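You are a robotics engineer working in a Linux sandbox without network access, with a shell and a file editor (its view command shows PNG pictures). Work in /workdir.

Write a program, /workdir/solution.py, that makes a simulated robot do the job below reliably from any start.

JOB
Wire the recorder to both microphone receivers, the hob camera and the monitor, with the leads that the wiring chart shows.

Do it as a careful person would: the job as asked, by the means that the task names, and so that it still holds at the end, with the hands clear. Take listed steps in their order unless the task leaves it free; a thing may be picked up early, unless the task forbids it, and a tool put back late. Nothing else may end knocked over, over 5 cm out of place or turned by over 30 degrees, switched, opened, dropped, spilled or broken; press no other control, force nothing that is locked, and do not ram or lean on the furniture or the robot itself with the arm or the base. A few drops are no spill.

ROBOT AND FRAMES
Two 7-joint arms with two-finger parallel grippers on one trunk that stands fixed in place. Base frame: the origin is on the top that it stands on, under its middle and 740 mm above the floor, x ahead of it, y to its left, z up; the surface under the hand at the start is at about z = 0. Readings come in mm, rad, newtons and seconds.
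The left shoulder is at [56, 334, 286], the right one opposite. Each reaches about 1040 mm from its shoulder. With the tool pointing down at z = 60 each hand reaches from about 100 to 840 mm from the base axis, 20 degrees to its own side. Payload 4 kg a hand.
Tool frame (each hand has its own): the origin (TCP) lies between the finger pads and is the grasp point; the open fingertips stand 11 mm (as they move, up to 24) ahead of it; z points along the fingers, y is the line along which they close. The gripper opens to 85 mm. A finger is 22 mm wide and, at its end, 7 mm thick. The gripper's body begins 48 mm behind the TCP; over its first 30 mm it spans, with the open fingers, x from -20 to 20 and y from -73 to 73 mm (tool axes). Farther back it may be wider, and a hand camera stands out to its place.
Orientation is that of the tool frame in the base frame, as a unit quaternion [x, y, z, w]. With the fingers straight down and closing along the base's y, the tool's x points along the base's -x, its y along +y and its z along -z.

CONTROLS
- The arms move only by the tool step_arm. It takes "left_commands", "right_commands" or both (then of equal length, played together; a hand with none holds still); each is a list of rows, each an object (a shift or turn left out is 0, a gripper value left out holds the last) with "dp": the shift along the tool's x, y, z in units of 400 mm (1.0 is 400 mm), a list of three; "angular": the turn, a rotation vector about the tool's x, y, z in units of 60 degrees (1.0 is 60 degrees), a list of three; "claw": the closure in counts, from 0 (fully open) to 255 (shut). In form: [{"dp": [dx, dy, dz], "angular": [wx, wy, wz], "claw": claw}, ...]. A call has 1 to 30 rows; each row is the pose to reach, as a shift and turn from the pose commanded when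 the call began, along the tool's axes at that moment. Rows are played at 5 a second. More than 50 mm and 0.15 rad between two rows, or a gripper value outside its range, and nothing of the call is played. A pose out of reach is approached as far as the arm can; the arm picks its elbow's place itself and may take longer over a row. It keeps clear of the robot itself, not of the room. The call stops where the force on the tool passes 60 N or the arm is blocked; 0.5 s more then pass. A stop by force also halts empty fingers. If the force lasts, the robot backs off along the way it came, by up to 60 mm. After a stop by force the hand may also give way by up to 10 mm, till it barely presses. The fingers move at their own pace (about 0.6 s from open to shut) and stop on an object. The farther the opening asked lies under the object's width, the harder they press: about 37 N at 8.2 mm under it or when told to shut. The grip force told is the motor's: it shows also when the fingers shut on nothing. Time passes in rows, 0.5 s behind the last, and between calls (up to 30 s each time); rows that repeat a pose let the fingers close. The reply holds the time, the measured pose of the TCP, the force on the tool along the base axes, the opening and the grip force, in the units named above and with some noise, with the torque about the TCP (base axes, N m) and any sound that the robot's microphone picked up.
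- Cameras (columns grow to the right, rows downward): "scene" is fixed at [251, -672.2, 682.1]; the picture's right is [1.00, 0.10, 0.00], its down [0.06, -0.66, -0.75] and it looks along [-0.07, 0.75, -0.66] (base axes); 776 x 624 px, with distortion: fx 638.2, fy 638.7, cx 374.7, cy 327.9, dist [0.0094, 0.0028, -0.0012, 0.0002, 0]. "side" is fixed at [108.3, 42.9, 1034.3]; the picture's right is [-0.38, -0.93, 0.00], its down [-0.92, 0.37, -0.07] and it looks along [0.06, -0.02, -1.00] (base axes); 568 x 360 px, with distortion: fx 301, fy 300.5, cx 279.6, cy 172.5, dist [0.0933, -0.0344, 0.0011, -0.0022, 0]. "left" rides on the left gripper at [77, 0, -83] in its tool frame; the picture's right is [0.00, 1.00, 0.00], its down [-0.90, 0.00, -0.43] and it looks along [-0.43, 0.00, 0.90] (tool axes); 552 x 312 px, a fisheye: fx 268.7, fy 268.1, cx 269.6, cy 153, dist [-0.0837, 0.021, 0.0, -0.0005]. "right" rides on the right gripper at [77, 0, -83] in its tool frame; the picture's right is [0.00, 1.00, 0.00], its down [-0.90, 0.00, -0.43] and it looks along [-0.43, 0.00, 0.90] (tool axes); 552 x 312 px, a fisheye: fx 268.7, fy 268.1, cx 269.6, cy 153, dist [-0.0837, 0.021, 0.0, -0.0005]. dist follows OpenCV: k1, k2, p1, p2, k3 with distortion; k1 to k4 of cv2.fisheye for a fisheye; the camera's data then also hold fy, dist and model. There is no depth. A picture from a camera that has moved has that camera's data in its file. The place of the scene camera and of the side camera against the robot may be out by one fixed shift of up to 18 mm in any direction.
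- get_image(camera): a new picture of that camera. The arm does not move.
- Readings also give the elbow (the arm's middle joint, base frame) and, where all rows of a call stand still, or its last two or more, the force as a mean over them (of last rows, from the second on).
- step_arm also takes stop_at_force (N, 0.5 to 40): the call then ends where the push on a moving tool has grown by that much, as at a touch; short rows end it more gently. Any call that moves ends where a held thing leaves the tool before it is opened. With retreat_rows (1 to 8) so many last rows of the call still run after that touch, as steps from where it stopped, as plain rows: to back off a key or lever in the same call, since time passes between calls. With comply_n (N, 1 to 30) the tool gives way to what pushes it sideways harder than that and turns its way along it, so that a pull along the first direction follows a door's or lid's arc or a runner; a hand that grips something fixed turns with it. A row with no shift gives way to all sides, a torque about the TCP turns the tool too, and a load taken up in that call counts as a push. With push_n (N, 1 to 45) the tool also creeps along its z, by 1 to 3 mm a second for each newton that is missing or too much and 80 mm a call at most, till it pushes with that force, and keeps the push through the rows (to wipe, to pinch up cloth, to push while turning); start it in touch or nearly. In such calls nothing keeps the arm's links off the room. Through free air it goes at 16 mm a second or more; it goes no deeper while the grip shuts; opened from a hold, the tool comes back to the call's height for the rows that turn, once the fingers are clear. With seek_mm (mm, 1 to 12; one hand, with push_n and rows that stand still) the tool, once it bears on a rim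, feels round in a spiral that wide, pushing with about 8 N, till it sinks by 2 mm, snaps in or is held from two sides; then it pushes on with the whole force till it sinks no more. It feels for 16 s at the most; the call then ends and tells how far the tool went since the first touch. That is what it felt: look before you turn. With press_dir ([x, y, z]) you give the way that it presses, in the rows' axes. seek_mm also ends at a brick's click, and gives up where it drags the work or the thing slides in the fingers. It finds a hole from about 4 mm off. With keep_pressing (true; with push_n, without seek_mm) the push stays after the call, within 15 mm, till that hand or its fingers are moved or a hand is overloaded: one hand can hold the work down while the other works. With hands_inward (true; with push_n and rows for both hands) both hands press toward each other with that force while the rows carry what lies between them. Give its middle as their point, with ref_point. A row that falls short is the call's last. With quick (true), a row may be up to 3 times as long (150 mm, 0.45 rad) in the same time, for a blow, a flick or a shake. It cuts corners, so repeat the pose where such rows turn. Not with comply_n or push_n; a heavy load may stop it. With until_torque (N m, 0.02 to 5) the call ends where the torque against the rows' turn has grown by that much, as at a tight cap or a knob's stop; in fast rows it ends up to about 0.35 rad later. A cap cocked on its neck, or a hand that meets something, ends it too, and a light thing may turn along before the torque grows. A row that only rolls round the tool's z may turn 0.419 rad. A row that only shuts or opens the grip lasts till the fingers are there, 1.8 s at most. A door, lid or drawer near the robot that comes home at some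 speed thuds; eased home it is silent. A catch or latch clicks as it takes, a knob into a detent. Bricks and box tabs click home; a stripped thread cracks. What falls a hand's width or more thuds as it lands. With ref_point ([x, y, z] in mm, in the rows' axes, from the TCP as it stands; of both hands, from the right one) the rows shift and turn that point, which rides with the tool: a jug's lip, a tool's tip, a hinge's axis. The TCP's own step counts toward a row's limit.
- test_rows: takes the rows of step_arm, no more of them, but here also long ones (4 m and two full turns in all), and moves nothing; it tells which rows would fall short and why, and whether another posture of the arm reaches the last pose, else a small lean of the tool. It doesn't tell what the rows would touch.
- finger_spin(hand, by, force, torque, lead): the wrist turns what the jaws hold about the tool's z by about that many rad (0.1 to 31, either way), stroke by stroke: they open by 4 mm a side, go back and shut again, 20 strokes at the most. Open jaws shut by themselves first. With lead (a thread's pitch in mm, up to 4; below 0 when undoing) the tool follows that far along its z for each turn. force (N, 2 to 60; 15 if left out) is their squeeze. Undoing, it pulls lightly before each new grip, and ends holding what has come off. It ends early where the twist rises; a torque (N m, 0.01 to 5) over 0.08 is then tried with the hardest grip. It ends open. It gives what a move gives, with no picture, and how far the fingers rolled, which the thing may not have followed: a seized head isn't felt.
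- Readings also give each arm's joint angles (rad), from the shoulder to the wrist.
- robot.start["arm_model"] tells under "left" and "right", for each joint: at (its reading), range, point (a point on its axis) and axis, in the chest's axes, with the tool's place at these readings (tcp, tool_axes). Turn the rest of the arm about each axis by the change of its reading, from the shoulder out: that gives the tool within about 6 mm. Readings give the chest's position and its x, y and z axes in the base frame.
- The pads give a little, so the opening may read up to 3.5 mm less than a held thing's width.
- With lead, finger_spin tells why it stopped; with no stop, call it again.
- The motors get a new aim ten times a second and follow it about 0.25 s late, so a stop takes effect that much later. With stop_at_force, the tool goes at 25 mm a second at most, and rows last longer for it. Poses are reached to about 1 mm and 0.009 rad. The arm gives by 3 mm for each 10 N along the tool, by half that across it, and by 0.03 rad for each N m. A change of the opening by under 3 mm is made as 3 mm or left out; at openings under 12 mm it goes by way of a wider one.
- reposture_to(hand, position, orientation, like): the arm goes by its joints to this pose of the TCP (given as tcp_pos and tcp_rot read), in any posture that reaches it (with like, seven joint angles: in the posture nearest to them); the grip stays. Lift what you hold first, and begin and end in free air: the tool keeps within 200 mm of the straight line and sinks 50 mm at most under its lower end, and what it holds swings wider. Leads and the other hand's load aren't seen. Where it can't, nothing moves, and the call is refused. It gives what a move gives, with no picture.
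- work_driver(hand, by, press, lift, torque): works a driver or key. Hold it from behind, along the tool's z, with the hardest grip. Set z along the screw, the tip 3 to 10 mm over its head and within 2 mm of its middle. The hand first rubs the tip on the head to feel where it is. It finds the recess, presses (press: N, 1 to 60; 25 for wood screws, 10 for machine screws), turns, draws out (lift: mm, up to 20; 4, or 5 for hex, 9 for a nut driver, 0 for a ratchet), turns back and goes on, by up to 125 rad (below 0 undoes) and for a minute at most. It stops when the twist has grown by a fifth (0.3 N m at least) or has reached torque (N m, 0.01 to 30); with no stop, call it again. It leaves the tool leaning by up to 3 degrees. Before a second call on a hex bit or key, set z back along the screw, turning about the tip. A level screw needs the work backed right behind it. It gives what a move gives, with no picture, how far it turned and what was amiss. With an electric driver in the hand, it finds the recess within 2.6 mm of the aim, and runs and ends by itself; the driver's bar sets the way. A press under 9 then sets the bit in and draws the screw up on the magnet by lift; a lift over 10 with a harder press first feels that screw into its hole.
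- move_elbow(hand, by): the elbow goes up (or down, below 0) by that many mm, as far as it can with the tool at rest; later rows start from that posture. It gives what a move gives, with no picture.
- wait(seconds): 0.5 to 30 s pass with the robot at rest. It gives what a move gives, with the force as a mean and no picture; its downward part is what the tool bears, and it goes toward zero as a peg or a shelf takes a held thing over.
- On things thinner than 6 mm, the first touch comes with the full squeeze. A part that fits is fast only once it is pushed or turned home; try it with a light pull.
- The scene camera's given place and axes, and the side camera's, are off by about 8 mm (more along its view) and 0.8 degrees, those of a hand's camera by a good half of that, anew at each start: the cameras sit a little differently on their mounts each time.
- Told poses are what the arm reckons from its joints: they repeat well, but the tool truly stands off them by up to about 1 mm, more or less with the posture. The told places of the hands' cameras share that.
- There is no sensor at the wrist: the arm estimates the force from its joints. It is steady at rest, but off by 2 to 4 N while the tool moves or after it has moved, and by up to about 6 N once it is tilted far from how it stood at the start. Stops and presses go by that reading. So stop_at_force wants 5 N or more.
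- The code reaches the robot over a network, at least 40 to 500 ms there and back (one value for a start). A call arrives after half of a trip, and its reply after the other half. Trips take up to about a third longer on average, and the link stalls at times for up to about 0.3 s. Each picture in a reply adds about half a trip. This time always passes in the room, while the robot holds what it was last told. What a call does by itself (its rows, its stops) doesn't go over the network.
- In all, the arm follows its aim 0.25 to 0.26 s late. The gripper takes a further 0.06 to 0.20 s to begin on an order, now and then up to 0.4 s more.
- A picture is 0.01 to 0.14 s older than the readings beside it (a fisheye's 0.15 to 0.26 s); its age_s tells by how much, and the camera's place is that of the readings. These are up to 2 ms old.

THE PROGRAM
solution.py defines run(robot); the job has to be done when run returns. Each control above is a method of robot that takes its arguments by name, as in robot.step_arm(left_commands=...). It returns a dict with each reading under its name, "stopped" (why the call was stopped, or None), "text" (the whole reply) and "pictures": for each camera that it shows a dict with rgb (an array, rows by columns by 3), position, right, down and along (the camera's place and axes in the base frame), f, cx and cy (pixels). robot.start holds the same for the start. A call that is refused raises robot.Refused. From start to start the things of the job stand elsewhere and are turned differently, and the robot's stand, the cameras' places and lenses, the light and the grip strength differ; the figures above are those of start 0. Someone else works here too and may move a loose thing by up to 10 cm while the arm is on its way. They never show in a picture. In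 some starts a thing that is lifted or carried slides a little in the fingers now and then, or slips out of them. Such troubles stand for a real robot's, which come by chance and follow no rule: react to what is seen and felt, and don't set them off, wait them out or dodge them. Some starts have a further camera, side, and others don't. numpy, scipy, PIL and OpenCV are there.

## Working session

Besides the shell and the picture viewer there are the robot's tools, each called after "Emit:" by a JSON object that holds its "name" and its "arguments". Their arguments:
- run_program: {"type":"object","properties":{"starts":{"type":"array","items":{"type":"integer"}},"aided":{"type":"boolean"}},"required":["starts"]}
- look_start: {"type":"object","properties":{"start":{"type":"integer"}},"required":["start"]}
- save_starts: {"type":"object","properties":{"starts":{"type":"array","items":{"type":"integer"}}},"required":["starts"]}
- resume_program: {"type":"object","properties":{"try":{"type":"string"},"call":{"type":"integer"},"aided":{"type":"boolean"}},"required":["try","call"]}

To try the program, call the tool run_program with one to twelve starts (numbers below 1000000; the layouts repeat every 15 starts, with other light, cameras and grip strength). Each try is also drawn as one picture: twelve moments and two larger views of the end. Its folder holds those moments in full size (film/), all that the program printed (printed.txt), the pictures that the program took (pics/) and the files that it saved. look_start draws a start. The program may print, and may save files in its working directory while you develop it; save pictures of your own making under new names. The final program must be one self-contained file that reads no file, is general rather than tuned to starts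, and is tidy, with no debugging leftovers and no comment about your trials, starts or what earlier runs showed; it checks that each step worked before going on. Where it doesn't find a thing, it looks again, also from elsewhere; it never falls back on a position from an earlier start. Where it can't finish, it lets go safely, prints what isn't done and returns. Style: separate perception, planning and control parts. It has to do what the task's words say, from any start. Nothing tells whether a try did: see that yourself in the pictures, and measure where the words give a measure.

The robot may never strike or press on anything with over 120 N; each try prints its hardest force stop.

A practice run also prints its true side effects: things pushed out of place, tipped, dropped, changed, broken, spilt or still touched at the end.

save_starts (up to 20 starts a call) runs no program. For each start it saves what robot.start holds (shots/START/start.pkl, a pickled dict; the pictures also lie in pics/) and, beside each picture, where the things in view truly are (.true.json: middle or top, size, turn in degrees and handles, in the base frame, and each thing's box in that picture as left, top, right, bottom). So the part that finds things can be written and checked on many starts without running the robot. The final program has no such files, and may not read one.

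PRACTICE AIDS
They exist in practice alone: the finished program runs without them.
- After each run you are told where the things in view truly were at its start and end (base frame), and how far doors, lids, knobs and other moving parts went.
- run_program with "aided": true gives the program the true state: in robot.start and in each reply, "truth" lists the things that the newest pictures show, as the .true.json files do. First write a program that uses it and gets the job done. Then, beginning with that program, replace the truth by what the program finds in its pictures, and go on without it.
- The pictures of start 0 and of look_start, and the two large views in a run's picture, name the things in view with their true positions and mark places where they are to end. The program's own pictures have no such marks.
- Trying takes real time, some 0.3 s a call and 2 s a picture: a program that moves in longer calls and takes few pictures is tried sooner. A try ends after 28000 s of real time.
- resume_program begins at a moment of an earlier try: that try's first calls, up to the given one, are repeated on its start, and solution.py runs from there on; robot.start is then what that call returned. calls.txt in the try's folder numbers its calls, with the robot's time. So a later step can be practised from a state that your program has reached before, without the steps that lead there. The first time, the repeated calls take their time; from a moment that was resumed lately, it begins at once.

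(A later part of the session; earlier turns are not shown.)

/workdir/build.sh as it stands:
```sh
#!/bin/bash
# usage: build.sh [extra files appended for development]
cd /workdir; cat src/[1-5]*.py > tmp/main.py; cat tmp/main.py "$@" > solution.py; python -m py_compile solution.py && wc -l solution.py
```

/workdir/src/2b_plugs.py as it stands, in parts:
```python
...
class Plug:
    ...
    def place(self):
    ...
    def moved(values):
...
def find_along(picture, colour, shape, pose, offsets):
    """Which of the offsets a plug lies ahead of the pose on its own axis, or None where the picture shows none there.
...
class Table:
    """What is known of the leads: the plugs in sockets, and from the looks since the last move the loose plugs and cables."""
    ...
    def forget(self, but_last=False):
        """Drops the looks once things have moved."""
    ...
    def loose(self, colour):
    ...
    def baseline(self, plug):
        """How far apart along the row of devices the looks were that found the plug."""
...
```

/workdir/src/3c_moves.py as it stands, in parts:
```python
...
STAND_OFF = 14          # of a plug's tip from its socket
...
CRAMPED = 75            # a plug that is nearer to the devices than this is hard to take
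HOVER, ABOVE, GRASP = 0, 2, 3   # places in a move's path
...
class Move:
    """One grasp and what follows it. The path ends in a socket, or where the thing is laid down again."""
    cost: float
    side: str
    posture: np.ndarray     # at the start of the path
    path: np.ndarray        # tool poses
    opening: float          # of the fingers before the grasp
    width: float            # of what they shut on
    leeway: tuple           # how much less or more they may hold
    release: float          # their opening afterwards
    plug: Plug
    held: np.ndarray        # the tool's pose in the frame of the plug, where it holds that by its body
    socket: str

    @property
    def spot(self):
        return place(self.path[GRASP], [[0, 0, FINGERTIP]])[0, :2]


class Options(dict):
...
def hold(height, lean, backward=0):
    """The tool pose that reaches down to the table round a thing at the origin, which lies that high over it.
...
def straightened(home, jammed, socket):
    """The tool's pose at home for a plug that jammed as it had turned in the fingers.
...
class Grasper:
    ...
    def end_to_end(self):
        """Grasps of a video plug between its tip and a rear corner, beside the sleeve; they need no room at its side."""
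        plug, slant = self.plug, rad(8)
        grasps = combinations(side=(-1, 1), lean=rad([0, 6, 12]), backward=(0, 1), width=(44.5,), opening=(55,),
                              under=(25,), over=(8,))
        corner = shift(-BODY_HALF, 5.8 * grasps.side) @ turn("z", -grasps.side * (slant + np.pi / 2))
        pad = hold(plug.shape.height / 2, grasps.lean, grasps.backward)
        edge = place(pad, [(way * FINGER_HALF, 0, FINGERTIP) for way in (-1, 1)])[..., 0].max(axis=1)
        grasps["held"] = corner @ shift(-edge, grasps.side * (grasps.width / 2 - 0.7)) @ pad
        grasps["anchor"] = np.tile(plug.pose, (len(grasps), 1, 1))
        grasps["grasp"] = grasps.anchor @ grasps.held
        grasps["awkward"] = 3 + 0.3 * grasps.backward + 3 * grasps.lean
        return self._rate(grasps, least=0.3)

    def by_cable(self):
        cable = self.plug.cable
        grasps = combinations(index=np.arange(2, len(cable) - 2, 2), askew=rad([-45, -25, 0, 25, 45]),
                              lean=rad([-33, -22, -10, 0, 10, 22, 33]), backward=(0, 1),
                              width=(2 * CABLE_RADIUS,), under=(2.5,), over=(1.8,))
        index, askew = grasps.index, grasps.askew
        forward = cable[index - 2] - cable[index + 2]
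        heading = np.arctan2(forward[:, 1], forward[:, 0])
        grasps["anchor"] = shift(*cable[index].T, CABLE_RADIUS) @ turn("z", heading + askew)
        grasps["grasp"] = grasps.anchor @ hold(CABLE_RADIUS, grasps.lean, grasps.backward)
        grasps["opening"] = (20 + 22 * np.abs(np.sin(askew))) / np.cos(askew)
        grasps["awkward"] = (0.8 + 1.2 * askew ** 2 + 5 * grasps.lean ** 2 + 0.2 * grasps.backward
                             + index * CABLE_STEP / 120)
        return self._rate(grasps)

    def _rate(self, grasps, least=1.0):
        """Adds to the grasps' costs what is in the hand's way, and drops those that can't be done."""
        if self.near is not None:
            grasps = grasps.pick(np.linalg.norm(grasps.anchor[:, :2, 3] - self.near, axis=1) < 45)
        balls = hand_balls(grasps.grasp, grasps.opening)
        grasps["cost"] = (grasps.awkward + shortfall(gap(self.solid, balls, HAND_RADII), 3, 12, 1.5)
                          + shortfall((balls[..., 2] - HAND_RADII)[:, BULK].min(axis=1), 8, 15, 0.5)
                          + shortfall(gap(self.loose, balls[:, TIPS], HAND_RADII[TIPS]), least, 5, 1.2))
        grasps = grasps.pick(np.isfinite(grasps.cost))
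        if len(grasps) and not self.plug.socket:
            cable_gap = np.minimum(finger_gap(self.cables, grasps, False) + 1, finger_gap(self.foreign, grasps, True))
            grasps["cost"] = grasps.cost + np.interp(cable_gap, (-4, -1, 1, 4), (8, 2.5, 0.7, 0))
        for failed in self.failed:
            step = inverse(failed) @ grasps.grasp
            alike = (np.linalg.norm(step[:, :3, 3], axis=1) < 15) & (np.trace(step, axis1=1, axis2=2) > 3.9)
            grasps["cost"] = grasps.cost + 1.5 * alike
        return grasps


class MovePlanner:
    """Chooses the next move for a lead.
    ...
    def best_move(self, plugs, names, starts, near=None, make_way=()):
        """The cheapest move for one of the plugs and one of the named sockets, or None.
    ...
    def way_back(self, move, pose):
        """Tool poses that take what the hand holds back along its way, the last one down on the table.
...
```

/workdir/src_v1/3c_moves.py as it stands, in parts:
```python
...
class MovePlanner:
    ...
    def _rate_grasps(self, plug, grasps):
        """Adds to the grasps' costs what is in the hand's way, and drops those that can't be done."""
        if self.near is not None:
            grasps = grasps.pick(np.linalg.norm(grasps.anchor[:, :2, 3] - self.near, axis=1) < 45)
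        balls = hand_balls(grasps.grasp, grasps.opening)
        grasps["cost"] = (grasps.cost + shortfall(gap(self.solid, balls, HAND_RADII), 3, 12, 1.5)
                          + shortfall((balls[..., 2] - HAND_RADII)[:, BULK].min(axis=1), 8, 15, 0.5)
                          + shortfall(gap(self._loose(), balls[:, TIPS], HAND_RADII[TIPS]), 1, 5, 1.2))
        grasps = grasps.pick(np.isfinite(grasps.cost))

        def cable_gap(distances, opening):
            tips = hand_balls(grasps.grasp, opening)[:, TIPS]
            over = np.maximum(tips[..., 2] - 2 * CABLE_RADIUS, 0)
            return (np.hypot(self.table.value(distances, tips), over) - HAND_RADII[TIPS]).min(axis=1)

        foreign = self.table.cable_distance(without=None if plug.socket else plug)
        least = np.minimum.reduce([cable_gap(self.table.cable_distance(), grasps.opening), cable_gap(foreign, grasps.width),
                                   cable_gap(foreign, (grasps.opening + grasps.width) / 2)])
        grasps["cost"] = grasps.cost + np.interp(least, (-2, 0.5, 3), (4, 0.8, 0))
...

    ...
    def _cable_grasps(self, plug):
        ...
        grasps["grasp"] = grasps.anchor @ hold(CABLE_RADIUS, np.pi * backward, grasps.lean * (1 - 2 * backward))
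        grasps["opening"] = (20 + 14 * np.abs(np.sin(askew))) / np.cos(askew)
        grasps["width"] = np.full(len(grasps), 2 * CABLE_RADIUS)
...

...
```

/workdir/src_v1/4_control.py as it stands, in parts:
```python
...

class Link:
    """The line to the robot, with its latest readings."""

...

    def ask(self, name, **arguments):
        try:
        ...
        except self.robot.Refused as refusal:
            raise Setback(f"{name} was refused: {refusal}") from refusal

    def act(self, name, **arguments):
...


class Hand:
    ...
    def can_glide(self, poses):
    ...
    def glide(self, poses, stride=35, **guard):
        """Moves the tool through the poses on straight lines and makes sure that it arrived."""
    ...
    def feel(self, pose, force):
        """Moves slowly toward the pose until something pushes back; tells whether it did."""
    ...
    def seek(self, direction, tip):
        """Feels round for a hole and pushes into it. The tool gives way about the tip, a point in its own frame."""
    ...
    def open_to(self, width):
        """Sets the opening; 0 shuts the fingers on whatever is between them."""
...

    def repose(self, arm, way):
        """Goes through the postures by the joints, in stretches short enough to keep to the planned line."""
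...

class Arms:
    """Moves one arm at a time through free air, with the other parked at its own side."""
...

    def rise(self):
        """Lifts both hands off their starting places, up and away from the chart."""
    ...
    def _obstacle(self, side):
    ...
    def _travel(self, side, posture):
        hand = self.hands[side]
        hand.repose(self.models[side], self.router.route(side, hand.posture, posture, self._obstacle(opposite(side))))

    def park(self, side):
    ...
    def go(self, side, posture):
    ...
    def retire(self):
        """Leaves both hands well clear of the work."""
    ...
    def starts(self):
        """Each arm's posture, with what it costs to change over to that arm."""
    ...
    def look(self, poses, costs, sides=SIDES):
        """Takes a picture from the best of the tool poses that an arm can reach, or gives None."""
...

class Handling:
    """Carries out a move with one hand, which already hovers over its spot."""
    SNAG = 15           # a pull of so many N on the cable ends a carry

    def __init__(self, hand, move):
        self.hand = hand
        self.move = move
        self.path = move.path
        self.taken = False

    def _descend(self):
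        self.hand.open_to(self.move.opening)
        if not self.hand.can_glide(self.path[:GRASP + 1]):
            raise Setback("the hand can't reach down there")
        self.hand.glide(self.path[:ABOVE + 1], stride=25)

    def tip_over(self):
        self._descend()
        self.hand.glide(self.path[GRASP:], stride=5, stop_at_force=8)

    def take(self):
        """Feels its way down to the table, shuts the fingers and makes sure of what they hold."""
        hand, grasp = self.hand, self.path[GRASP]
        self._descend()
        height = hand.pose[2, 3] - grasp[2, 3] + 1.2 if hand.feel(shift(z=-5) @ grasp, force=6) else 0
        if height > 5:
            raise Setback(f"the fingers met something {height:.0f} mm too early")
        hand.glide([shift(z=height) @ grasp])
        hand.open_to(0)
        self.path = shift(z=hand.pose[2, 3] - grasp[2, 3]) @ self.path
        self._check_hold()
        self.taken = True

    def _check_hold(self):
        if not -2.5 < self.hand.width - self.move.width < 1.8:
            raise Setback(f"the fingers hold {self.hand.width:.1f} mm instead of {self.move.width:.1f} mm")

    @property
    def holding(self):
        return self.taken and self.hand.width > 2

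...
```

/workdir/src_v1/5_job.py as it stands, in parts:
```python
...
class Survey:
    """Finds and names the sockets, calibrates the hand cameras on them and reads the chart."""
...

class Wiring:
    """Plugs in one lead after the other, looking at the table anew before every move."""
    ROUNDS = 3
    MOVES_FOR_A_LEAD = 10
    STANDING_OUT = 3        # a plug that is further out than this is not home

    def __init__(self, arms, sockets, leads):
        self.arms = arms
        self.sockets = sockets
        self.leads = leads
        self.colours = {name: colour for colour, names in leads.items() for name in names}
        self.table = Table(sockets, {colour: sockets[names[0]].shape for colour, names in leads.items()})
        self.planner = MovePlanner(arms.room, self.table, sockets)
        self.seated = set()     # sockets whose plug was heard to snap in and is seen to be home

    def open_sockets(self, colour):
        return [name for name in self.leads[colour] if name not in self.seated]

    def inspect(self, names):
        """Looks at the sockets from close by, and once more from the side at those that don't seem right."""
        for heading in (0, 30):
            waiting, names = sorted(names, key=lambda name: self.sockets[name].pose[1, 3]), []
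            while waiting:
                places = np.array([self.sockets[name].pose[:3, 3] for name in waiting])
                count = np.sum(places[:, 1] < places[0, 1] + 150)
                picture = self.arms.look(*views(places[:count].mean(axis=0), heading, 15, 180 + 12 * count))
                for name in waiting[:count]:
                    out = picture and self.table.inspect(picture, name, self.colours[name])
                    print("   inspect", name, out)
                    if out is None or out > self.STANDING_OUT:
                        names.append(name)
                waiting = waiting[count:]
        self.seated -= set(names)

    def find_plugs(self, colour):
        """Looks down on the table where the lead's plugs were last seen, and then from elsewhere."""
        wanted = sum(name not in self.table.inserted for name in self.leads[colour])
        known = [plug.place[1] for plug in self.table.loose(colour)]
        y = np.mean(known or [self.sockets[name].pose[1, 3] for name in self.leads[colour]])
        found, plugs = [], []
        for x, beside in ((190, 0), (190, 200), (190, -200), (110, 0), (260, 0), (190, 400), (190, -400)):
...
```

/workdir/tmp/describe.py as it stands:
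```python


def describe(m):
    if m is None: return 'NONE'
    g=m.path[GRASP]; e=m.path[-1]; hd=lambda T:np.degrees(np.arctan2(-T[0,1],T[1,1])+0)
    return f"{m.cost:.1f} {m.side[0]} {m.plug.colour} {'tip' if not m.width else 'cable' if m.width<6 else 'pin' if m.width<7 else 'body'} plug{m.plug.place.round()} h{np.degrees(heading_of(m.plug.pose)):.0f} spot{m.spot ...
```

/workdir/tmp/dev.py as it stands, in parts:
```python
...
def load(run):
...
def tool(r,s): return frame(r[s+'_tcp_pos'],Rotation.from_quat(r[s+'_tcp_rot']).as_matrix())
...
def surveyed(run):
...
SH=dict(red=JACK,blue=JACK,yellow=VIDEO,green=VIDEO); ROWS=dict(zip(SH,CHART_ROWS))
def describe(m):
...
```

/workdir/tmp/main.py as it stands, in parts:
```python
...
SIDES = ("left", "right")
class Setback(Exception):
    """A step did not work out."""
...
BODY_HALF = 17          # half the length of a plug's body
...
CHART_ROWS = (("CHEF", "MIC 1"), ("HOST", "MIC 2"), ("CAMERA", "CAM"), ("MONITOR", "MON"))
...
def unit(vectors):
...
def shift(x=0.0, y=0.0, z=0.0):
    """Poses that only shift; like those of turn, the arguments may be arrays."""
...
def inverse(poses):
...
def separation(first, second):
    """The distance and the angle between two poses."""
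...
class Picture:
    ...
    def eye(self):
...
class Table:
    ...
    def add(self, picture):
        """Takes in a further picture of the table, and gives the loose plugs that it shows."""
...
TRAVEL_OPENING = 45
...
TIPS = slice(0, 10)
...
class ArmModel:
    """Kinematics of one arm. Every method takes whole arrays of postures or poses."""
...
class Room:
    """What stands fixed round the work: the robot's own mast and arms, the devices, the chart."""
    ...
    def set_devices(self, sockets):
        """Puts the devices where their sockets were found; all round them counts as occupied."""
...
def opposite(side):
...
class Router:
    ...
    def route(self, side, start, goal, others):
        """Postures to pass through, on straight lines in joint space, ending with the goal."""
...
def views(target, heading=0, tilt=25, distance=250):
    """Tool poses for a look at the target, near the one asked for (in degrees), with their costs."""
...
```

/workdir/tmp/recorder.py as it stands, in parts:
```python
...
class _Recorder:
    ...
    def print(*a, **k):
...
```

```bash
cd /workdir; python - <<'EOF'
s=open('src/3c_moves.py').read()
s=s.replace("return self._rate(grasps, least=0.3)","return self._rate(grasps)").replace("def _rate(self, grasps, least=1.0):","def _rate(self, grasps):").replace("HAND_RADII[TIPS]), least, 5, 1.2))","HAND_RADII[TIPS]), 1, 5, 1.2))")
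s=s.replace("(20 + 22 * np.abs(np.sin(askew)))","(20 + 14 * np.abs(np.sin(askew)))")
open('src/3c_moves.py','w').write(s)

s=open('src/4_control.py').read()
a=s.index("    def repose(self, arm, way)"); b=s.index("class Arms:")
s=s[:a]+'''    def repose(self, arm, way, stretch=0.7):
        """Goes through the postures by the joints, in stretches short enough to keep to the planned line."""
        for posture in way:
            count = int(np.ceil(np.abs(posture - self.posture).max() / stretch))
            for like in np.linspace(self.posture, posture, count + 1)[1:]:
                pose = arm.pose(like)
                stopped = self.link.act("reposture_to", hand=self.side, position=pose[:3, 3].tolist(), like=like.tolist(),
                                        orientation=Rotation.from_matrix(pose[:3, :3]).as_quat().tolist())["stopped"]
                if stopped or separation(self.pose, pose)[0] > 15:
                    raise Setback(f"the {self.side} arm did not arrive ({stopped or 'out of reach'})")


'''+s[b:]
s=s.replace('''            raise Setback(f"{name} was refused: {refusal}") from refusal''','''            raise Refusal(f"{name} was refused: {refusal}") from refusal''')
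s=s.replace('''class Link:''','''class Refusal(Setback):
    """The robot turned a call down, and nothing moved."""


class Link:''')
s=s.replace('''        hand = self.hands[side]
        hand.repose(self.models[side], self.router.route(side, hand.posture, posture, self._obstacle(opposite(side))))
''','''        hand, others = self.hands[side], self._obstacle(opposite(side))
        try:
            hand.repose(self.models[side], self.router.route(side, hand.posture, posture, others), stretch=0.7)
        except Refusal:
            hand.repose(self.models[side], self.router.route(side, hand.posture, posture, others), stretch=0.25)
''').replace("def repose(self, arm, way, stretch=0.7):","def repose(self, arm, way, stretch):")
a=s.index("class Handling:")
s=s[:a]+'''class Handling:
    """Carries out a move with one hand, which already hovers over its spot."""
    SNAG = 11           # a pull of so many N on the cable ends a carry

    def __init__(self, hand, move):
        self.hand = hand
        self.move = move
        self.path = move.path
        self.taken = False

    @property
    def holding(self):
        return self.taken and self.hand.width > 2

    def _check_hold(self, square=False):
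        """Makes sure by their opening that the fingers hold the thing, and if asked that they hold it squarely."""
        under, over = self.move.leeway
        if not -under < self.hand.width - self.move.width < (1.8 if square else over):
            raise Setback(f"the fingers hold {self.hand.width:.1f} mm instead of {self.move.width:.1f} mm")

    def take(self):
        """Feels its way down to the table, shuts the fingers and makes sure of what they hold."""
        hand, grasp = self.hand, self.path[GRASP]
        hand.open_to(self.move.opening)
        if not hand.can_glide(self.path[:GRASP + 1]):
            raise Setback("the hand can't reach down there")
        hand.glide(self.path[:ABOVE + 1], stride=25)
        height = hand.pose[2, 3] - grasp[2, 3] + 1.2 if hand.feel(shift(z=-5) @ grasp, force=6) else 0
        print("   height", round(height, 1))
        if height > 4.5:
            raise Setback(f"the fingers met something {height:.0f} mm too early")
        hand.glide([shift(z=height) @ grasp])
        hand.open_to(0)
        print("   width", hand.width)
        self.path = shift(z=hand.pose[2, 3] - grasp[2, 3]) @ self.path
        self._check_hold()
        self.taken = True
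        self._check_hold(square=bool(self.move.socket))

    def carry(self):
        """Goes along the path up to its last step."""
        self.hand.glide(self.path[GRASP + 1:-1], stride=22, stop_at_force=self.SNAG)
        self._check_hold()

    def lay_down(self):
        self.hand.feel(self.path[-1], force=7)

    def put_back(self, way):
        """Goes back as far as the cable lets it, and feels its way down from there."""
        try:
            self.hand.glide(way[:-1], stride=22, stop_at_force=self.SNAG)
        finally:
            self.hand.feel(shift(z=way[-1][2, 3] - self.hand.pose[2, 3]) @ self.hand.pose, force=7)

    def plug_in(self, socket):
        """From just before the socket's mouth, feels the plug in and pushes till it snaps home."""
        hand, plug, home = self.hand, self.move.plug, self.path[-1]
        seat = socket.pose @ shift(-BODY_HALF)
        stand_off = socket.shape.tip_length + STAND_OFF
        ahead = find_along(hand.picture(), plug.colour, plug.shape, seat @ shift(-stand_off), np.arange(-14, 14.1, 0.5))
        print("   in hand", ahead)
        if ahead is None or abs(ahead) > 10:
            raise Setback("the plug has shifted in the fingers")
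        for _ in range(3):
            depth = self._push_home(socket, home)
            if depth is None:
                return
            jammed = hand.pose
            if depth > 4:
                home = straightened(home, jammed, socket)
            hand.glide([shift(*(-(depth + 8) * seat[:3, 0])) @ jammed, shift(*(-stand_off * seat[:3, 0])) @ home], stride=6)
            self._check_hold(square=True)
        raise Setback("the plug did not go home")

    def _push_home(self, socket, home):
        """Gives None once the plug has snapped in, else how deep its tip got."""
        hand, inward, length = self.hand, socket.pose[:3, 0], socket.shape.tip_length
        heard_before = len(hand.link.sounds)

        def snapped():
            return "snap" in hand.link.sounds[heard_before:]

        def depth():
            return length + (hand.pose[:3, 3] - home[:3, 3]) @ inward

        touched = hand.feel(shift(*(8 * inward)) @ home, force=7)
        print("   touch", (hand.pose[:3, 3] - home[:3, 3]).round(1))
        if touched and not snapped() and depth() < 9:
            hand.seek(inward, place(inverse(home) @ socket.pose, [[length, 0, 0]])[0])
            print("   seek", (hand.pose[:3, 3] - home[:3, 3]).round(1), round(np.degrees(separation(hand.pose, home)[1]), 1), snapped())
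        if touched and not snapped() and depth() > 2:
            hand.feel(shift(*((length - depth() + 35) * inward)) @ hand.pose, force=30)
            print("   push", (hand.pose[:3, 3] - home[:3, 3]).round(1), snapped())
        return None if snapped() else depth()

    def let_go(self):
        """Opens the fingers and draws them out upward between their pads' planes, then also away from the devices."""
        hand = self.hand
        hand.open_to(max(hand.width + 10, self.move.release if self.taken else self.move.opening))
        closing = hand.pose[:3, 1]
        clear = shift(*(28 * unit(np.array([0, 0, 1]) - closing[2] * closing))) @ hand.pose
        back = 15 if self.move.socket and clear[2, 3] > self.path[-1][2, 3] + 15 else 0
        hand.glide([clear, shift(-back, 0, max(125 - clear[2, 3], 25)) @ clear])
        hand.open_to(TRAVEL_OPENING)
'''
open('src/4_control.py','w').write(s)

s=open('src/5_job.py').read()
a=s.index("class Wiring:")
s=s[:a]+'''class Wiring:
    """Plugs in one lead after the other, looking at the table anew before every move."""
    ROUNDS = 4
    MOVES_FOR_A_LEAD = 12   # in each round
    CLEARING_MOVES = 3      # to get another lead's plugs away from a lead's sockets
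    STANDING_OUT = 2.7      # a plug that is further out than this is not home

    def __init__(self, arms, sockets, leads):
        self.arms = arms
        self.sockets = sockets
        self.leads = leads
        self.colours = {name: colour for colour, names in leads.items() for name in names}
        self.table = Table(sockets, {colour: sockets[names[0]].shape for colour, names in leads.items()})
        self.planner = MovePlanner(arms.room, self.table, sockets)
        self.seated = set()     # sockets whose plug was heard to snap in and is seen to be home
        self.clearing_left = dict.fromkeys(leads, self.CLEARING_MOVES)

    def open_sockets(self, colour):
        return [name for name in self.leads[colour] if name not in self.seated]

    def inspect(self, names):
        """Looks at the sockets from close by, and once more from the side at those that don't seem right."""
        for heading in (0, 30):
            waiting, names = sorted(names, key=lambda name: self.sockets[name].pose[1, 3]), []
            while waiting:
                places = np.array([self.sockets[name].pose[:3, 3] for name in waiting])
                count = np.sum(places[:, 1] < places[0, 1] + 150)
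                picture = self.arms.look(*views(places[:count].mean(axis=0), heading, 15, 180 + 12 * count))
                for name in waiting[:count]:
                    out = picture and self.table.inspect(picture, name, self.colours[name])
                    print("   inspect", name, out)
                    if out is None or out > self.STANDING_OUT:
                        names.append(name)
                waiting = waiting[count:]
        self.seated -= set(names)

    def find_plugs(self, colour):
        """Looks down on the table from both sides of where the lead's plugs were last seen, and then from elsewhere."""
        wanted = sum(name not in self.table.inserted for name in self.leads[colour])
        y = self.table.last_seen.get(colour, np.mean([self.sockets[name].pose[1, 3] for name in self.leads[colour]]))
        way = 1 if self.arms.working_hand.pose[1, 3] < y else -1
        spots = ((130, -100), (130, 100), (130, -260), (130, 260), (210, 0), (60, 0), (130, -450), (130, 450))
        for number, (before, beside) in enumerate(spots):
            plugs = self.table.loose(colour)
            if len(plugs) >= wanted and (number > 3 or all(self.table.baseline(plug) > 110 for plug in plugs)):
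                break
            picture = self.arms.look(*views((self.table.ground.front - before, y + way * beside, 0), 0, 0, 400))
            if picture:
                self.table.add(picture)
        return self.table.loose(colour)

    def tasks(self, colour):
        """What could be moved next for the lead, the most pressing first, as plugs with the sockets to make way for.

        Another lead's plug that lies close before one of its sockets would later be out of the fingers' reach.
        """
        names = self.open_sockets(colour)
        part_way = [self.table.inserted[name] for name in names if name in self.table.inserted]
        places = np.array([self.sockets[name].pose[:2, 3] for name in names])
        in_the_way = [plug for plug in self.table.plugs if plug.colour != colour and self.open_sockets(plug.colour)
                      and (np.abs(plug.place - places) < CRAMPED - 10).all(axis=1).any()]
        clearing = [([plug], names) for plug in in_the_way if self.clearing_left[colour] > 0]
        return [([plug], ()) for plug in part_way] + clearing + [(self.table.loose(colour), ())]

    def choose(self, colour):
        for plugs, make_way in self.tasks(colour):
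            names = self.open_sockets(plugs[0].colour if plugs else colour)
            move = self.planner.best_move(plugs, names, self.arms.starts(), make_way=make_way)
            print("plan", describe(move))
            if move:
                return move, make_way
        return None, ()

    def plan(self, colour):
        """Chooses a move, brings the hand over its spot, and settles the move from a close look."""
        self.find_plugs(colour)
        for tolerance in (2, 4, np.inf):
            move, make_way = self.choose(colour)
            if move is None:
                return None
            hand = self.arms.go(move.side, move.posture)
            if move.plug.socket:
                return move
            self.table.add(hand.picture())
            plugs = list(filter(move.plug.is_at, self.table.plugs))
            if not plugs:
                self.table.forget(but_last=True)
                raise Setback("a plug no longer lies where it was seen")
            settled = self.planner.best_move(plugs, self.open_sockets(move.plug.colour), {move.side: (hand.posture, 0)},
                                             near=move.spot, make_way=make_way)
            print("  ->", describe(settled))
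            if settled and settled.cost < move.cost + tolerance:
                self.clearing_left[colour] -= bool(make_way)
                return settled
            self.planner.failed.append(move.path[GRASP])
        return None

    def carry_out(self, move):
        handling = Handling(self.arms.hands[move.side], move)
        heard_before = len(self.arms.link.sounds)
        touched = {move.plug.socket} - {None}
        try:
            handling.take()
            handling.carry()
            if move.socket:
                touched.add(move.socket)
                handling.plug_in(self.sockets[move.socket])
                self.seated.add(move.socket)
            else:
                handling.lay_down()
        except Setback as setback:
            print("   setback", setback)
            self.planner.failed.append(move.path[GRASP])
            if handling.holding:
                touched = {move.plug.socket} - {None}
                handling.put_back(self.planner.way_back(move, handling.hand.pose))
            raise
        finally:
            self.table.forget()
            handling.let_go()
            if "pop" in self.arms.link.sounds[heard_before:]:
                print("   POP")
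                touched |= self.seated
            self.inspect(touched)

    def wire(self, colour):
        impasses = 0
        for _ in range(self.MOVES_FOR_A_LEAD):
            if not self.open_sockets(colour) or impasses == 2:
                return
            try:
                move = self.plan(colour)
                if move:
                    self.carry_out(move)
                else:
                    impasses += 1
                    self.table.forget()
            except Setback as setback:
                print(f"The {colour} lead: {setback}.")

    def order(self):
        """The leads in the job's order; of the two microphones', the one with a plug nearer the devices goes first."""
        first, second, *rest = self.leads
        nearness = {colour: max((plug.place[0] for plug in self.find_plugs(colour)), default=0)
                    for colour in (first, second)}
        return sorted(nearness, key=nearness.get, reverse=True) + rest

    def run(self):
        colours = self.order()
        for _ in range(self.ROUNDS):
            for colour in colours:
                self.wire(colour)
            self.inspect(self.seated)
            if len(self.seated) == len(self.sockets):
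                return


def run(robot):
    arms = Arms(robot)
    wiring = None
    try:
        arms.rise()
        wiring = Wiring(arms, *Survey(arms).run())
        wiring.run()
    except Setback as setback:
        print(f"Stopped: {setback}.")
    finally:
        arms.retire()
    missing = [name for row in CHART_ROWS for name in row if wiring is None or name not in wiring.seated]
    if missing:
        print(f"Not done: no plug is home in {', '.join(missing)}.")
    else:
        print("All four leads are plugged in at both ends.")
'''
open('src/5_job.py','w').write(s)
s=open('src/4_control.py').read()
s=s.replace('''    def rise(self):''','''    @property
    def working_hand(self):
        return self.hands[min(SIDES, key=self.change_cost)]

    def rise(self):''')
open('src/4_control.py','w').write(s)
s=open('tmp/describe.py').read()
s=s.replace("{'tip' if not m.width else 'cable' if m.width<6 else 'pin' if m.width<7 else 'body'}","{'cable' if m.width<6 else 'pin' if m.width<7 else 'edge' if m.width==12 else 'ENDS' if m.width>40 else 'body'}")
open('tmp/describe.py','w').write(s)
EOF
cd tmp; cat > t4.py <<'EOF'
# offline planner test on the first overviews of each layout
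import sys; A=sys.argv[1:]
from dev import *
exec(open('describe.py').read())
runs={0:'019_start15',1:'021_start16',2:'020_start2',3:'019_start3',4:'021_start19',5:'020_start5',6:'021_start21',7:'022_start7',8:'022_start8',9:'021_start24',10:'022_start10',11:'022_start11',12:'022_start12',13:'022_start13',14:'022_start14'}
for st in map(int,A):
    run=runs[st]; P,N=surveyed(run); start=load(run)[0][2]
    arms={s:ArmModel(start,s) for s in SIDES}; R=Room(arms); R.set_devices(N); T=Table(N,SH)
    for p in [p for p in P[6:] if p.eye[2]>350 and abs(p.tool[2,2])>.95][:3]: T.add(p)
    M=MovePlanner(R,T,N); print('start',st,len(T.plugs))
    for c in SH:
        t=time.time(); m=M.best_move(T.loose(c),ROWS[c],{s:(np.array(start[s+'_joint angles']),0) for s in SIDES})
        print(f' {time.time()-t:.1f}s',[int(g.place[0]) for g in T.loose(c)],describe(m))
EOF
python t4.py 0 1 2 3 4 5 6 7 8 9 10 11 12 13 14 | sed -E 's/ +/ /g; s/\. / /g; s/\.\]/]/g'
```

```text
start 0 8
 0.8s [71, 114] 1.9 r red body plug[114 106] h-115 spot[116 110] hand-115 tilt5 open28 -> CHEF h0
 0.4s [234, 192] 1.7 r blue body plug[235 183] h-88 spot[235 186] hand-88 tilt5 open28 -> HOST h0
 0.3s [255, 206] 3.0 l yellow body plug[255 3] h91 spot[255 -1] hand91 tilt5 open34 -> CAMERA h0
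 0.3s [122, 90] 2.0 l green body plug[123 -81] h128 spot[125 -84] hand128 tilt10 open34 -> MONITOR h0
start 1 8
 1.7s [99, 145] 2.0 r red body plug[145 166] h-107 spot[146 169] hand-107 tilt5 open28 -> CHEF h-0
 0.3s [297, 249] 2.0 r blue body plug[298 144] h-84 spot[297 148] hand-84 tilt0 open28 -> HOST h-0
 0.3s [223, 178] 2.2 l yellow body plug[224 15] h107 spot[225 11] hand107 tilt5 open34 -> CAMERA h-0
 0.3s [154, 112] 1.9 l green body plug[ 154 -175] h120 spot[ 156 -178] hand120 tilt5 open34 -> MONITOR h-0
start 2 8
 0.4s [141, 94] 3.5 r red body plug[141 -8] h-85 spot[141 -4] hand-85 tilt5 open28 -> CHEF h0
 0.7s [233, 281] 1.7 r blue body plug[282 141] h-86 spot[282 145] hand-86 tilt5 open28 -> HOST h0
 0.3s [244, 200] 2.0 l yellow body plug[244 -48] h114 spot[246 -52] hand114 tilt5 open34 -> CAMERA h0
 0.3s [125, 83] 1.7 l green body plug[ 125 -108] h120 spot[ 127 -111] hand120 tilt10 open34 -> MONITOR h0
start 3 8
 0.8s [108, 151] 3.2 r red body plug[152 135] h-115 spot[153 139] hand-115 tilt5 open28 -> CHEF h0
 0.8s [304, 255] 9.8 r blue cable plug[304 96] h-93 spot[307 153] hand-91 tilt0 open20 -> [177 188] h-91
 0.3s [257, 213] 2.6 l yellow body plug[ 258 -133] h111 spot[ 259 -137] hand111 tilt0 open34 -> CAMERA h0
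 0.3s [156, 113] 1.6 l green body plug[157 -17] h62 spot[155 -20] hand62 tilt10 open34 -> MONITOR h0
start 4 8
 2.2s [130, 84] 6.7 l red body plug[131 3] h-78 spot[129 9] hand-63 tilt-20 open35 -> [180 41] h-78
 0.4s [257, 218] 2.4 r blue body plug[258 124] h-125 spot[260 127] hand-125 tilt0 open28 -> HOST h-0
 0.8s [267, 227] 5.6 l yellow body plug[267 15] h125 spot[269 12] hand140 tilt0 open41 -> CAMERA h-0
 0.5s [128, 174] 1.6 l green body plug[ 175 -156] h107 spot[ 176 -160] hand107 tilt10 open34 -> MONITOR h-0
start 5 6
 0.5s [132, 86] 3.0 l red body plug[132 490] h-71 spot[132 492] hand-71 tilt20 open28 -> CHEF h-0
 0.3s [300, 256] 4.0 l blue body plug[300 443] h-116 spot[302 447] hand-101 tilt5 open35 -> HOST h-0
 0.6s [183, 232] 2.6 r yellow body plug[232 314] h96 spot[232 311] hand-84 tilt-15 open34 -> CAMERA h180
 0.0s [] NONE
start 6 8
 0.7s [67, 115] 3.8 l red body plug[116 446] h-94 spot[116 445] hand-94 tilt30 open28 -> CHEF h-0
 1.8s [241, 287] 9.3 l blue cable plug[287 396] h-108 spot[304 450] hand-97 tilt0 open20 -> [183 571] h-97
 1.0s [246, 291] 9.1 r yellow ENDS plug[291 268] h112 spot[277 269] hand14 tilt12 open55 -> [201 134] h-6
 0.6s [121, 169] 2.2 r green body plug[169 187] h102 spot[169 187] hand102 tilt20 open34 -> MONITOR h-0
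start 7 8
 0.8s [130, 173] 1.6 r red body plug[174 22] h-67 spot[172 26] hand-67 tilt10 open28 -> CHEF h0
 0.8s [213, 260] 1.8 r blue body plug[260 142] h-107 spot[261 145] hand-107 tilt5 open28 -> HOST h0
 1.0s [255, 303] 8.6 l yellow ENDS plug[304 14] h109 spot[289 15] hand11 tilt6 open55 -> [204 -60] h-9
 0.3s [176, 129] 1.4 l green body plug[ 177 -130] h95 spot[ 177 -134] hand95 tilt10 open34 -> MONITOR h0
start 8 8
 0.4s [141, 92] 3.4 l red body plug[141 446] h-88 spot[141 444] hand-88 tilt30 open28 -> CHEF h0
 0.7s [190, 230] 3.0 l blue body plug[230 453] h-57 spot[231 452] hand-57 tilt30 open28 -> HOST h0
 0.3s [257, 215] 2.4 r yellow body plug[258 188] h116 spot[259 184] hand-64 tilt-10 open34 -> CAMERA h-180
 0.2s [210, 170] 1.4 r green body plug[211 285] h57 spot[211 285] hand57 tilt20 open34 -> MONITOR h0
start 9 8
 0.7s [94, 132] 1.6 r red body plug[132 85] h-52 spot[130 88] hand-52 tilt10 open28 -> CHEF h-0
 0.6s [236, 278] 3.4 r blue body plug[278 187] h-121 spot[280 190] hand-136 tilt0 open35 -> HOST h-0
 1.5s [259, 309] 8.9 l yellow ENDS plug[ 309 -161] h89 spot[ 296 -155] hand-9 tilt12 open55 -> [ 141 -134] h-9
 0.3s [227, 183] 1.6 l green body plug[227 -27] h115 spot[229 -30] hand115 tilt10 open34 -> MONITOR h-0
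start 10 8
 0.4s [163, 121] 3.3 r red body plug[163 182] h-119 spot[165 185] hand-119 tilt5 open28 -> CHEF h0
 1.3s [237, 280] 7.5 r blue pin plug[281 83] h-118 spot[266 56] hand-118 tilt-10 open19 -> [258 -6] h-58
 0.7s [281, 241] 4.5 l yellow body plug[282 -84] h77 spot[281 -88] hand62 tilt5 open41 -> CAMERA h0
 0.5s [91, 130] 1.7 l green body plug[131 -95] h110 spot[132 -99] hand110 tilt10 open34 -> MONITOR h0
start 11 8
 0.5s [156, 109] 2.8 l red body plug[156 492] h-104 spot[157 495] hand-104 tilt15 open28 -> CHEF h0
 0.9s [249, 292] 4.3 l blue body plug[292 413] h-68 spot[289 421] hand-68 tilt15 open28 -> HOST h0
 0.3s [195, 149] 2.0 r yellow body plug[196 289] h77 spot[196 289] hand77 tilt20 open34 -> CAMERA h0
 0.3s [153, 106] 3.2 r green body plug[153 125] h75 spot[151 118] hand75 tilt15 open29 -> MONITOR h0
start 12 8
 0.4s [250, 212] 1.4 r red body plug[251 -5] h-52 spot[248 -2] hand-52 tilt10 open28 -> CHEF h0
 1.0s [220, 263] 4.6 r blue body plug[264 90] h-117 spot[265 94] hand-132 tilt0 open35 -> HOST h0
 0.9s [300, 254] 8.6 l yellow ENDS plug[ 300 -109] h110 spot[ 285 -108] hand12 tilt6 open55 -> [ 203 -183] h-8
 0.5s [96, 143] 1.6 l green body plug[144 -98] h101 spot[ 144 -102] hand101 tilt10 open34 -> MONITOR h0
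start 13 8
 0.8s [71, 112] 1.9 r red body plug[112 108] h-111 spot[114 111] hand-111 tilt5 open28 -> CHEF h-0
 0.4s [254, 203] 1.9 r blue body plug[254 109] h-86 spot[254 113] hand-86 tilt5 open28 -> HOST h-0
 2.1s [261, 215] 8.1 l yellow body plug[261 -38] h105 spot[264 -45] hand120 tilt-20 open41 -> [258 2] h5
 0.3s [164, 118] 1.7 l green body plug[164 -26] h106 spot[165 -30] hand106 tilt10 open34 -> MONITOR h-0
start 14 8
 1.9s [227, 275] 9.1 r red cable plug[275 109] h-91 spot[279 174] hand-91 tilt-22 open20 -> [114 209] h-91
 0.8s [248, 294] 10.3 r blue body plug[248 -16] h-110 spot[250 -12] hand-110 tilt5 open28 -> MIC 2 h-0
 1.4s [243, 290] 8.3 l yellow ENDS plug[ 291 -133] h80 spot[ 278 -125] hand-18 tilt6 open55 -> [ 164 -104] h-18
 0.4s [105, 149] 1.9 l green body plug[150 -37] h69 spot[149 -40] hand69 tilt10 open34 -> MONITOR h-0
```

```bash
cd /workdir; ./build.sh tmp/describe.py tmp/recorder.py
```

```text
2164 solution.py
```

Emit:
{"name": "run_program", "arguments": {"starts": [37,42,43]}}

```text
start 37: the program ran to its end; ended at 802 s after 440 calls; force stops 0; side effects: none; picture: runs/023_start37/film.png
truly, at the start (base frame, mm): blue lead middle [267.0, 290.0, 3.0]; blue jack plug middle [257.0, 131.0, 8.0], turned 163.0 degrees; blue jack plug middle [210.0, 145.0, 8.0], turned 163.0 degrees; red lead middle [95.0, 147.0, 3.0]; red jack plug middle [177.0, 13.0, 8.0], turned -157.0 degrees; red jack plug middle [133.0, -6.0, 8.0], turned -157.0 degrees; yellow lead middle [284.0, -134.0, 3.0]; yellow video plug middle [301.0, 15.0, 6.0], turned 15.0 degrees; yellow video plug middle [255.0, 3.0, 6.0], turned 15.0 degrees; green lead middle [165.0, -275.0, 3.0]; green video plug middle [175.0, -128.0, 6.0],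 turned 6.0 degrees; green video plug middle [127.0, -133.0, 6.0], turned 6.0 degrees; wiring chart middle [605.0, 46.0, 178.0], turned -83.0 degrees
truly, at the end (base frame, mm): blue lead middle [182.0, 190.0, 20.0]; blue jack plug middle [313.0, 345.0, 42.0], turned -90.0 degrees; blue jack plug middle [313.0, 39.0, 42.0], turned -90.0 degrees; red lead middle [162.0, 159.0, 20.0]; red jack plug middle [313.0, 225.0, 42.0], turned -90.0 degrees; red jack plug middle [313.0, 87.0, 42.0], turned -90.0 degrees; yellow lead middle [212.0, -164.0, 28.0]; yellow video plug middle [302.0, -9.0, 42.0], turned -90.0 degrees; yellow video plug middle [302.0, -310.0, 42.0], turned -91.0 degrees; green lead middle [161.0, -118.0, 21.0]; green video plug middle [302.0, -185.0, 43.0], turned -91.0 degrees; green video plug middle [302.0, -57.0, 42.0], turned -90.0 degrees; press handle middle [380.0, 710.0, 12.0], turned -90.0 degrees
[273] The yellow lead: the fingers met something 5 mm too early.
[440] All four leads are plugged in at both ends.

start 42: the program ran to its end; ended at 799 s after 403 calls; force stops 0; side effects: none; picture: runs/023_start42/film.png
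truly, at the start (base frame, mm): blue lead middle [280.0, 240.0, 3.0]; blue jack plug middle [258.0, 81.0, 8.0], turned 152.0 degrees; blue jack plug middle [215.0, 103.0, 8.0], turned 152.0 degrees; red lead middle [141.0, 96.0, 3.0]; red jack plug middle [256.0, -12.0, 8.0], turned -142.0 degrees; red jack plug middle [218.0, -42.0, 8.0], turned -142.0 degrees; yellow lead middle [292.0, -257.0, 3.0]; yellow video plug middle [298.0, -106.0, 6.0], turned 20.0 degrees; yellow video plug middle [252.0, -122.0, 6.0], turned 20.0 degrees; green lead middle [148.0, -242.0, 3.0]; green video plug middle [142.0, -95.0, 6.0], turned 12.0 degrees; green video plug middle [95.0, -105.0, 6.0], turned 12.0 degrees; wiring chart middle [604.0, 53.0, 178.0], turned -95.0 degrees
truly, at the end (base frame, mm): blue lead middle [182.0, 188.0, 19.0]; blue jack plug middle [313.0, 345.0, 42.0], turned -90.0 degrees; blue jack plug middle [313.0, 39.0, 42.0], turned -90.0 degrees; red lead middle [162.0, 158.0, 20.0]; red jack plug middle [313.0, 225.0, 42.0], turned -90.0 degrees; red jack plug middle [313.0, 87.0, 42.0], turned -90.0 degrees; yellow lead middle [208.0, -163.0, 25.0]; yellow video plug middle [302.0, -10.0, 42.0], turned -87.0 degrees; yellow video plug middle [302.0, -310.0, 42.0], turned -91.0 degrees; green lead middle [162.0, -127.0, 18.0]; green video plug middle [302.0, -185.0, 42.0], turned -90.0 degrees; green video plug middle [302.0, -57.0, 42.0], turned -90.0 degrees; press handle middle [380.0, 710.0, 12.0], turned -90.0 degrees; press spindle middle [380.0, 870.0, 56.0], turned -90.0 degrees
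[403] All four leads are plugged in at both ends.

start 43: the program ran to its end; ended at 652 s after 346 calls; force stops 0; side effects: none; picture: runs/023_start43/film.png
truly, at the start (base frame, mm): blue lead middle [202.0, 238.0, 5.0]; blue jack plug middle [256.0, 99.0, 7.0], turned -176.0 degrees; blue jack plug middle [206.0, 73.0, 7.0], turned -171.0 degrees; red lead middle [155.0, 249.0, 4.0]; red jack plug middle [110.0, 98.0, 7.0], turned 160.0 degrees; red jack plug middle [68.0, 118.0, 7.0], turned 154.0 degrees; yellow lead middle [262.0, -185.0, 3.0]; yellow video plug middle [261.0, -35.0, 6.0], turned 16.0 degrees; yellow video plug middle [215.0, -49.0, 6.0], turned 16.0 degrees; green lead middle [184.0, -171.0, 3.0]; green video plug middle [165.0, -24.0, 6.0], turned 17.0 degrees; green video plug middle [119.0, -38.0, 6.0], turned 17.0 degrees; wiring chart middle [575.0, -31.0, 178.0], turned -90.0 degrees
truly, at the end (base frame, mm): blue lead middle [220.0, 219.0, 25.0]; blue jack plug middle [313.0, 345.0, 42.0], turned -90.0 degrees; blue jack plug middle [313.0, 39.0, 42.0], turned -90.0 degrees; red lead middle [165.0, 180.0, 22.0]; red jack plug middle [313.0, 225.0, 42.0], turned -90.0 degrees; red jack plug middle [313.0, 87.0, 42.0], turned -90.0 degrees; yellow lead middle [184.0, -165.0, 23.0]; yellow video plug middle [303.0, -310.0, 42.0], turned -90.0 degrees; yellow video plug middle [302.0, -9.0, 42.0], turned -90.0 degrees; green lead middle [160.0, -122.0, 22.0]; green video plug middle [303.0, -185.0, 42.0], turned -90.0 degrees; green video plug middle [303.0, -57.0, 42.0], turned -90.0 degrees; press handle middle [380.0, 710.0, 12.0], turned -90.0 degrees; press spindle middle [380.0, 870.0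, 56.0], turned -90.0 degrees
[346] All four leads are plugged in at both ends.
```

```bash
cd /workdir && cp -r src src_v2 && ls && wc -l src/* && cat build.sh && cat tmp/pr.sh
```

```text
__pycache__
build.sh
pics
runs
shots
solution.py
src
src_v1
src_v2
start0
tmp
   142 src/1_geometry.py
   274 src/2_perception.py
   351 src/2b_plugs.py
   295 src/3a_arm.py
    13 src/3b_views.py
   510 src/3c_moves.py
   303 src/4_control.py
   232 src/5_job.py
  2120 total
#!/bin/bash
# usage: build.sh [extra files appended for development]
cd /workdir; cat src/[1-5]*.py > tmp/main.py; cat tmp/main.py "$@" > solution.py; python -m py_compile solution.py && wc -l solution.py
#!/bin/bash
# short log of runs: pr.sh 019_start3 ...
for r in "$@"; do for d in /workdir/runs/$r; do echo "== $(basename $d)"; f=$d/debug.txt; [ -f $f ] || f=$d/printed.txt
grep -v -e "inspect.* -\?[012]\.[0-9]*\(e-[0-9]*\)\?$" -e "   touch" -e "^\[[0-9]*\] plan [0-9]" -e "in hand -\?[0-4]\." -e "True$" -e "   setback" $f | sed -E 's/([0-9]\.[0-9])[0-9]+/\1/; s/ spot\[[^]]*\]//; s/ +/ /g; s/\. / /g; s/\.\]/]/g' | cut -c1-200; done; done
```

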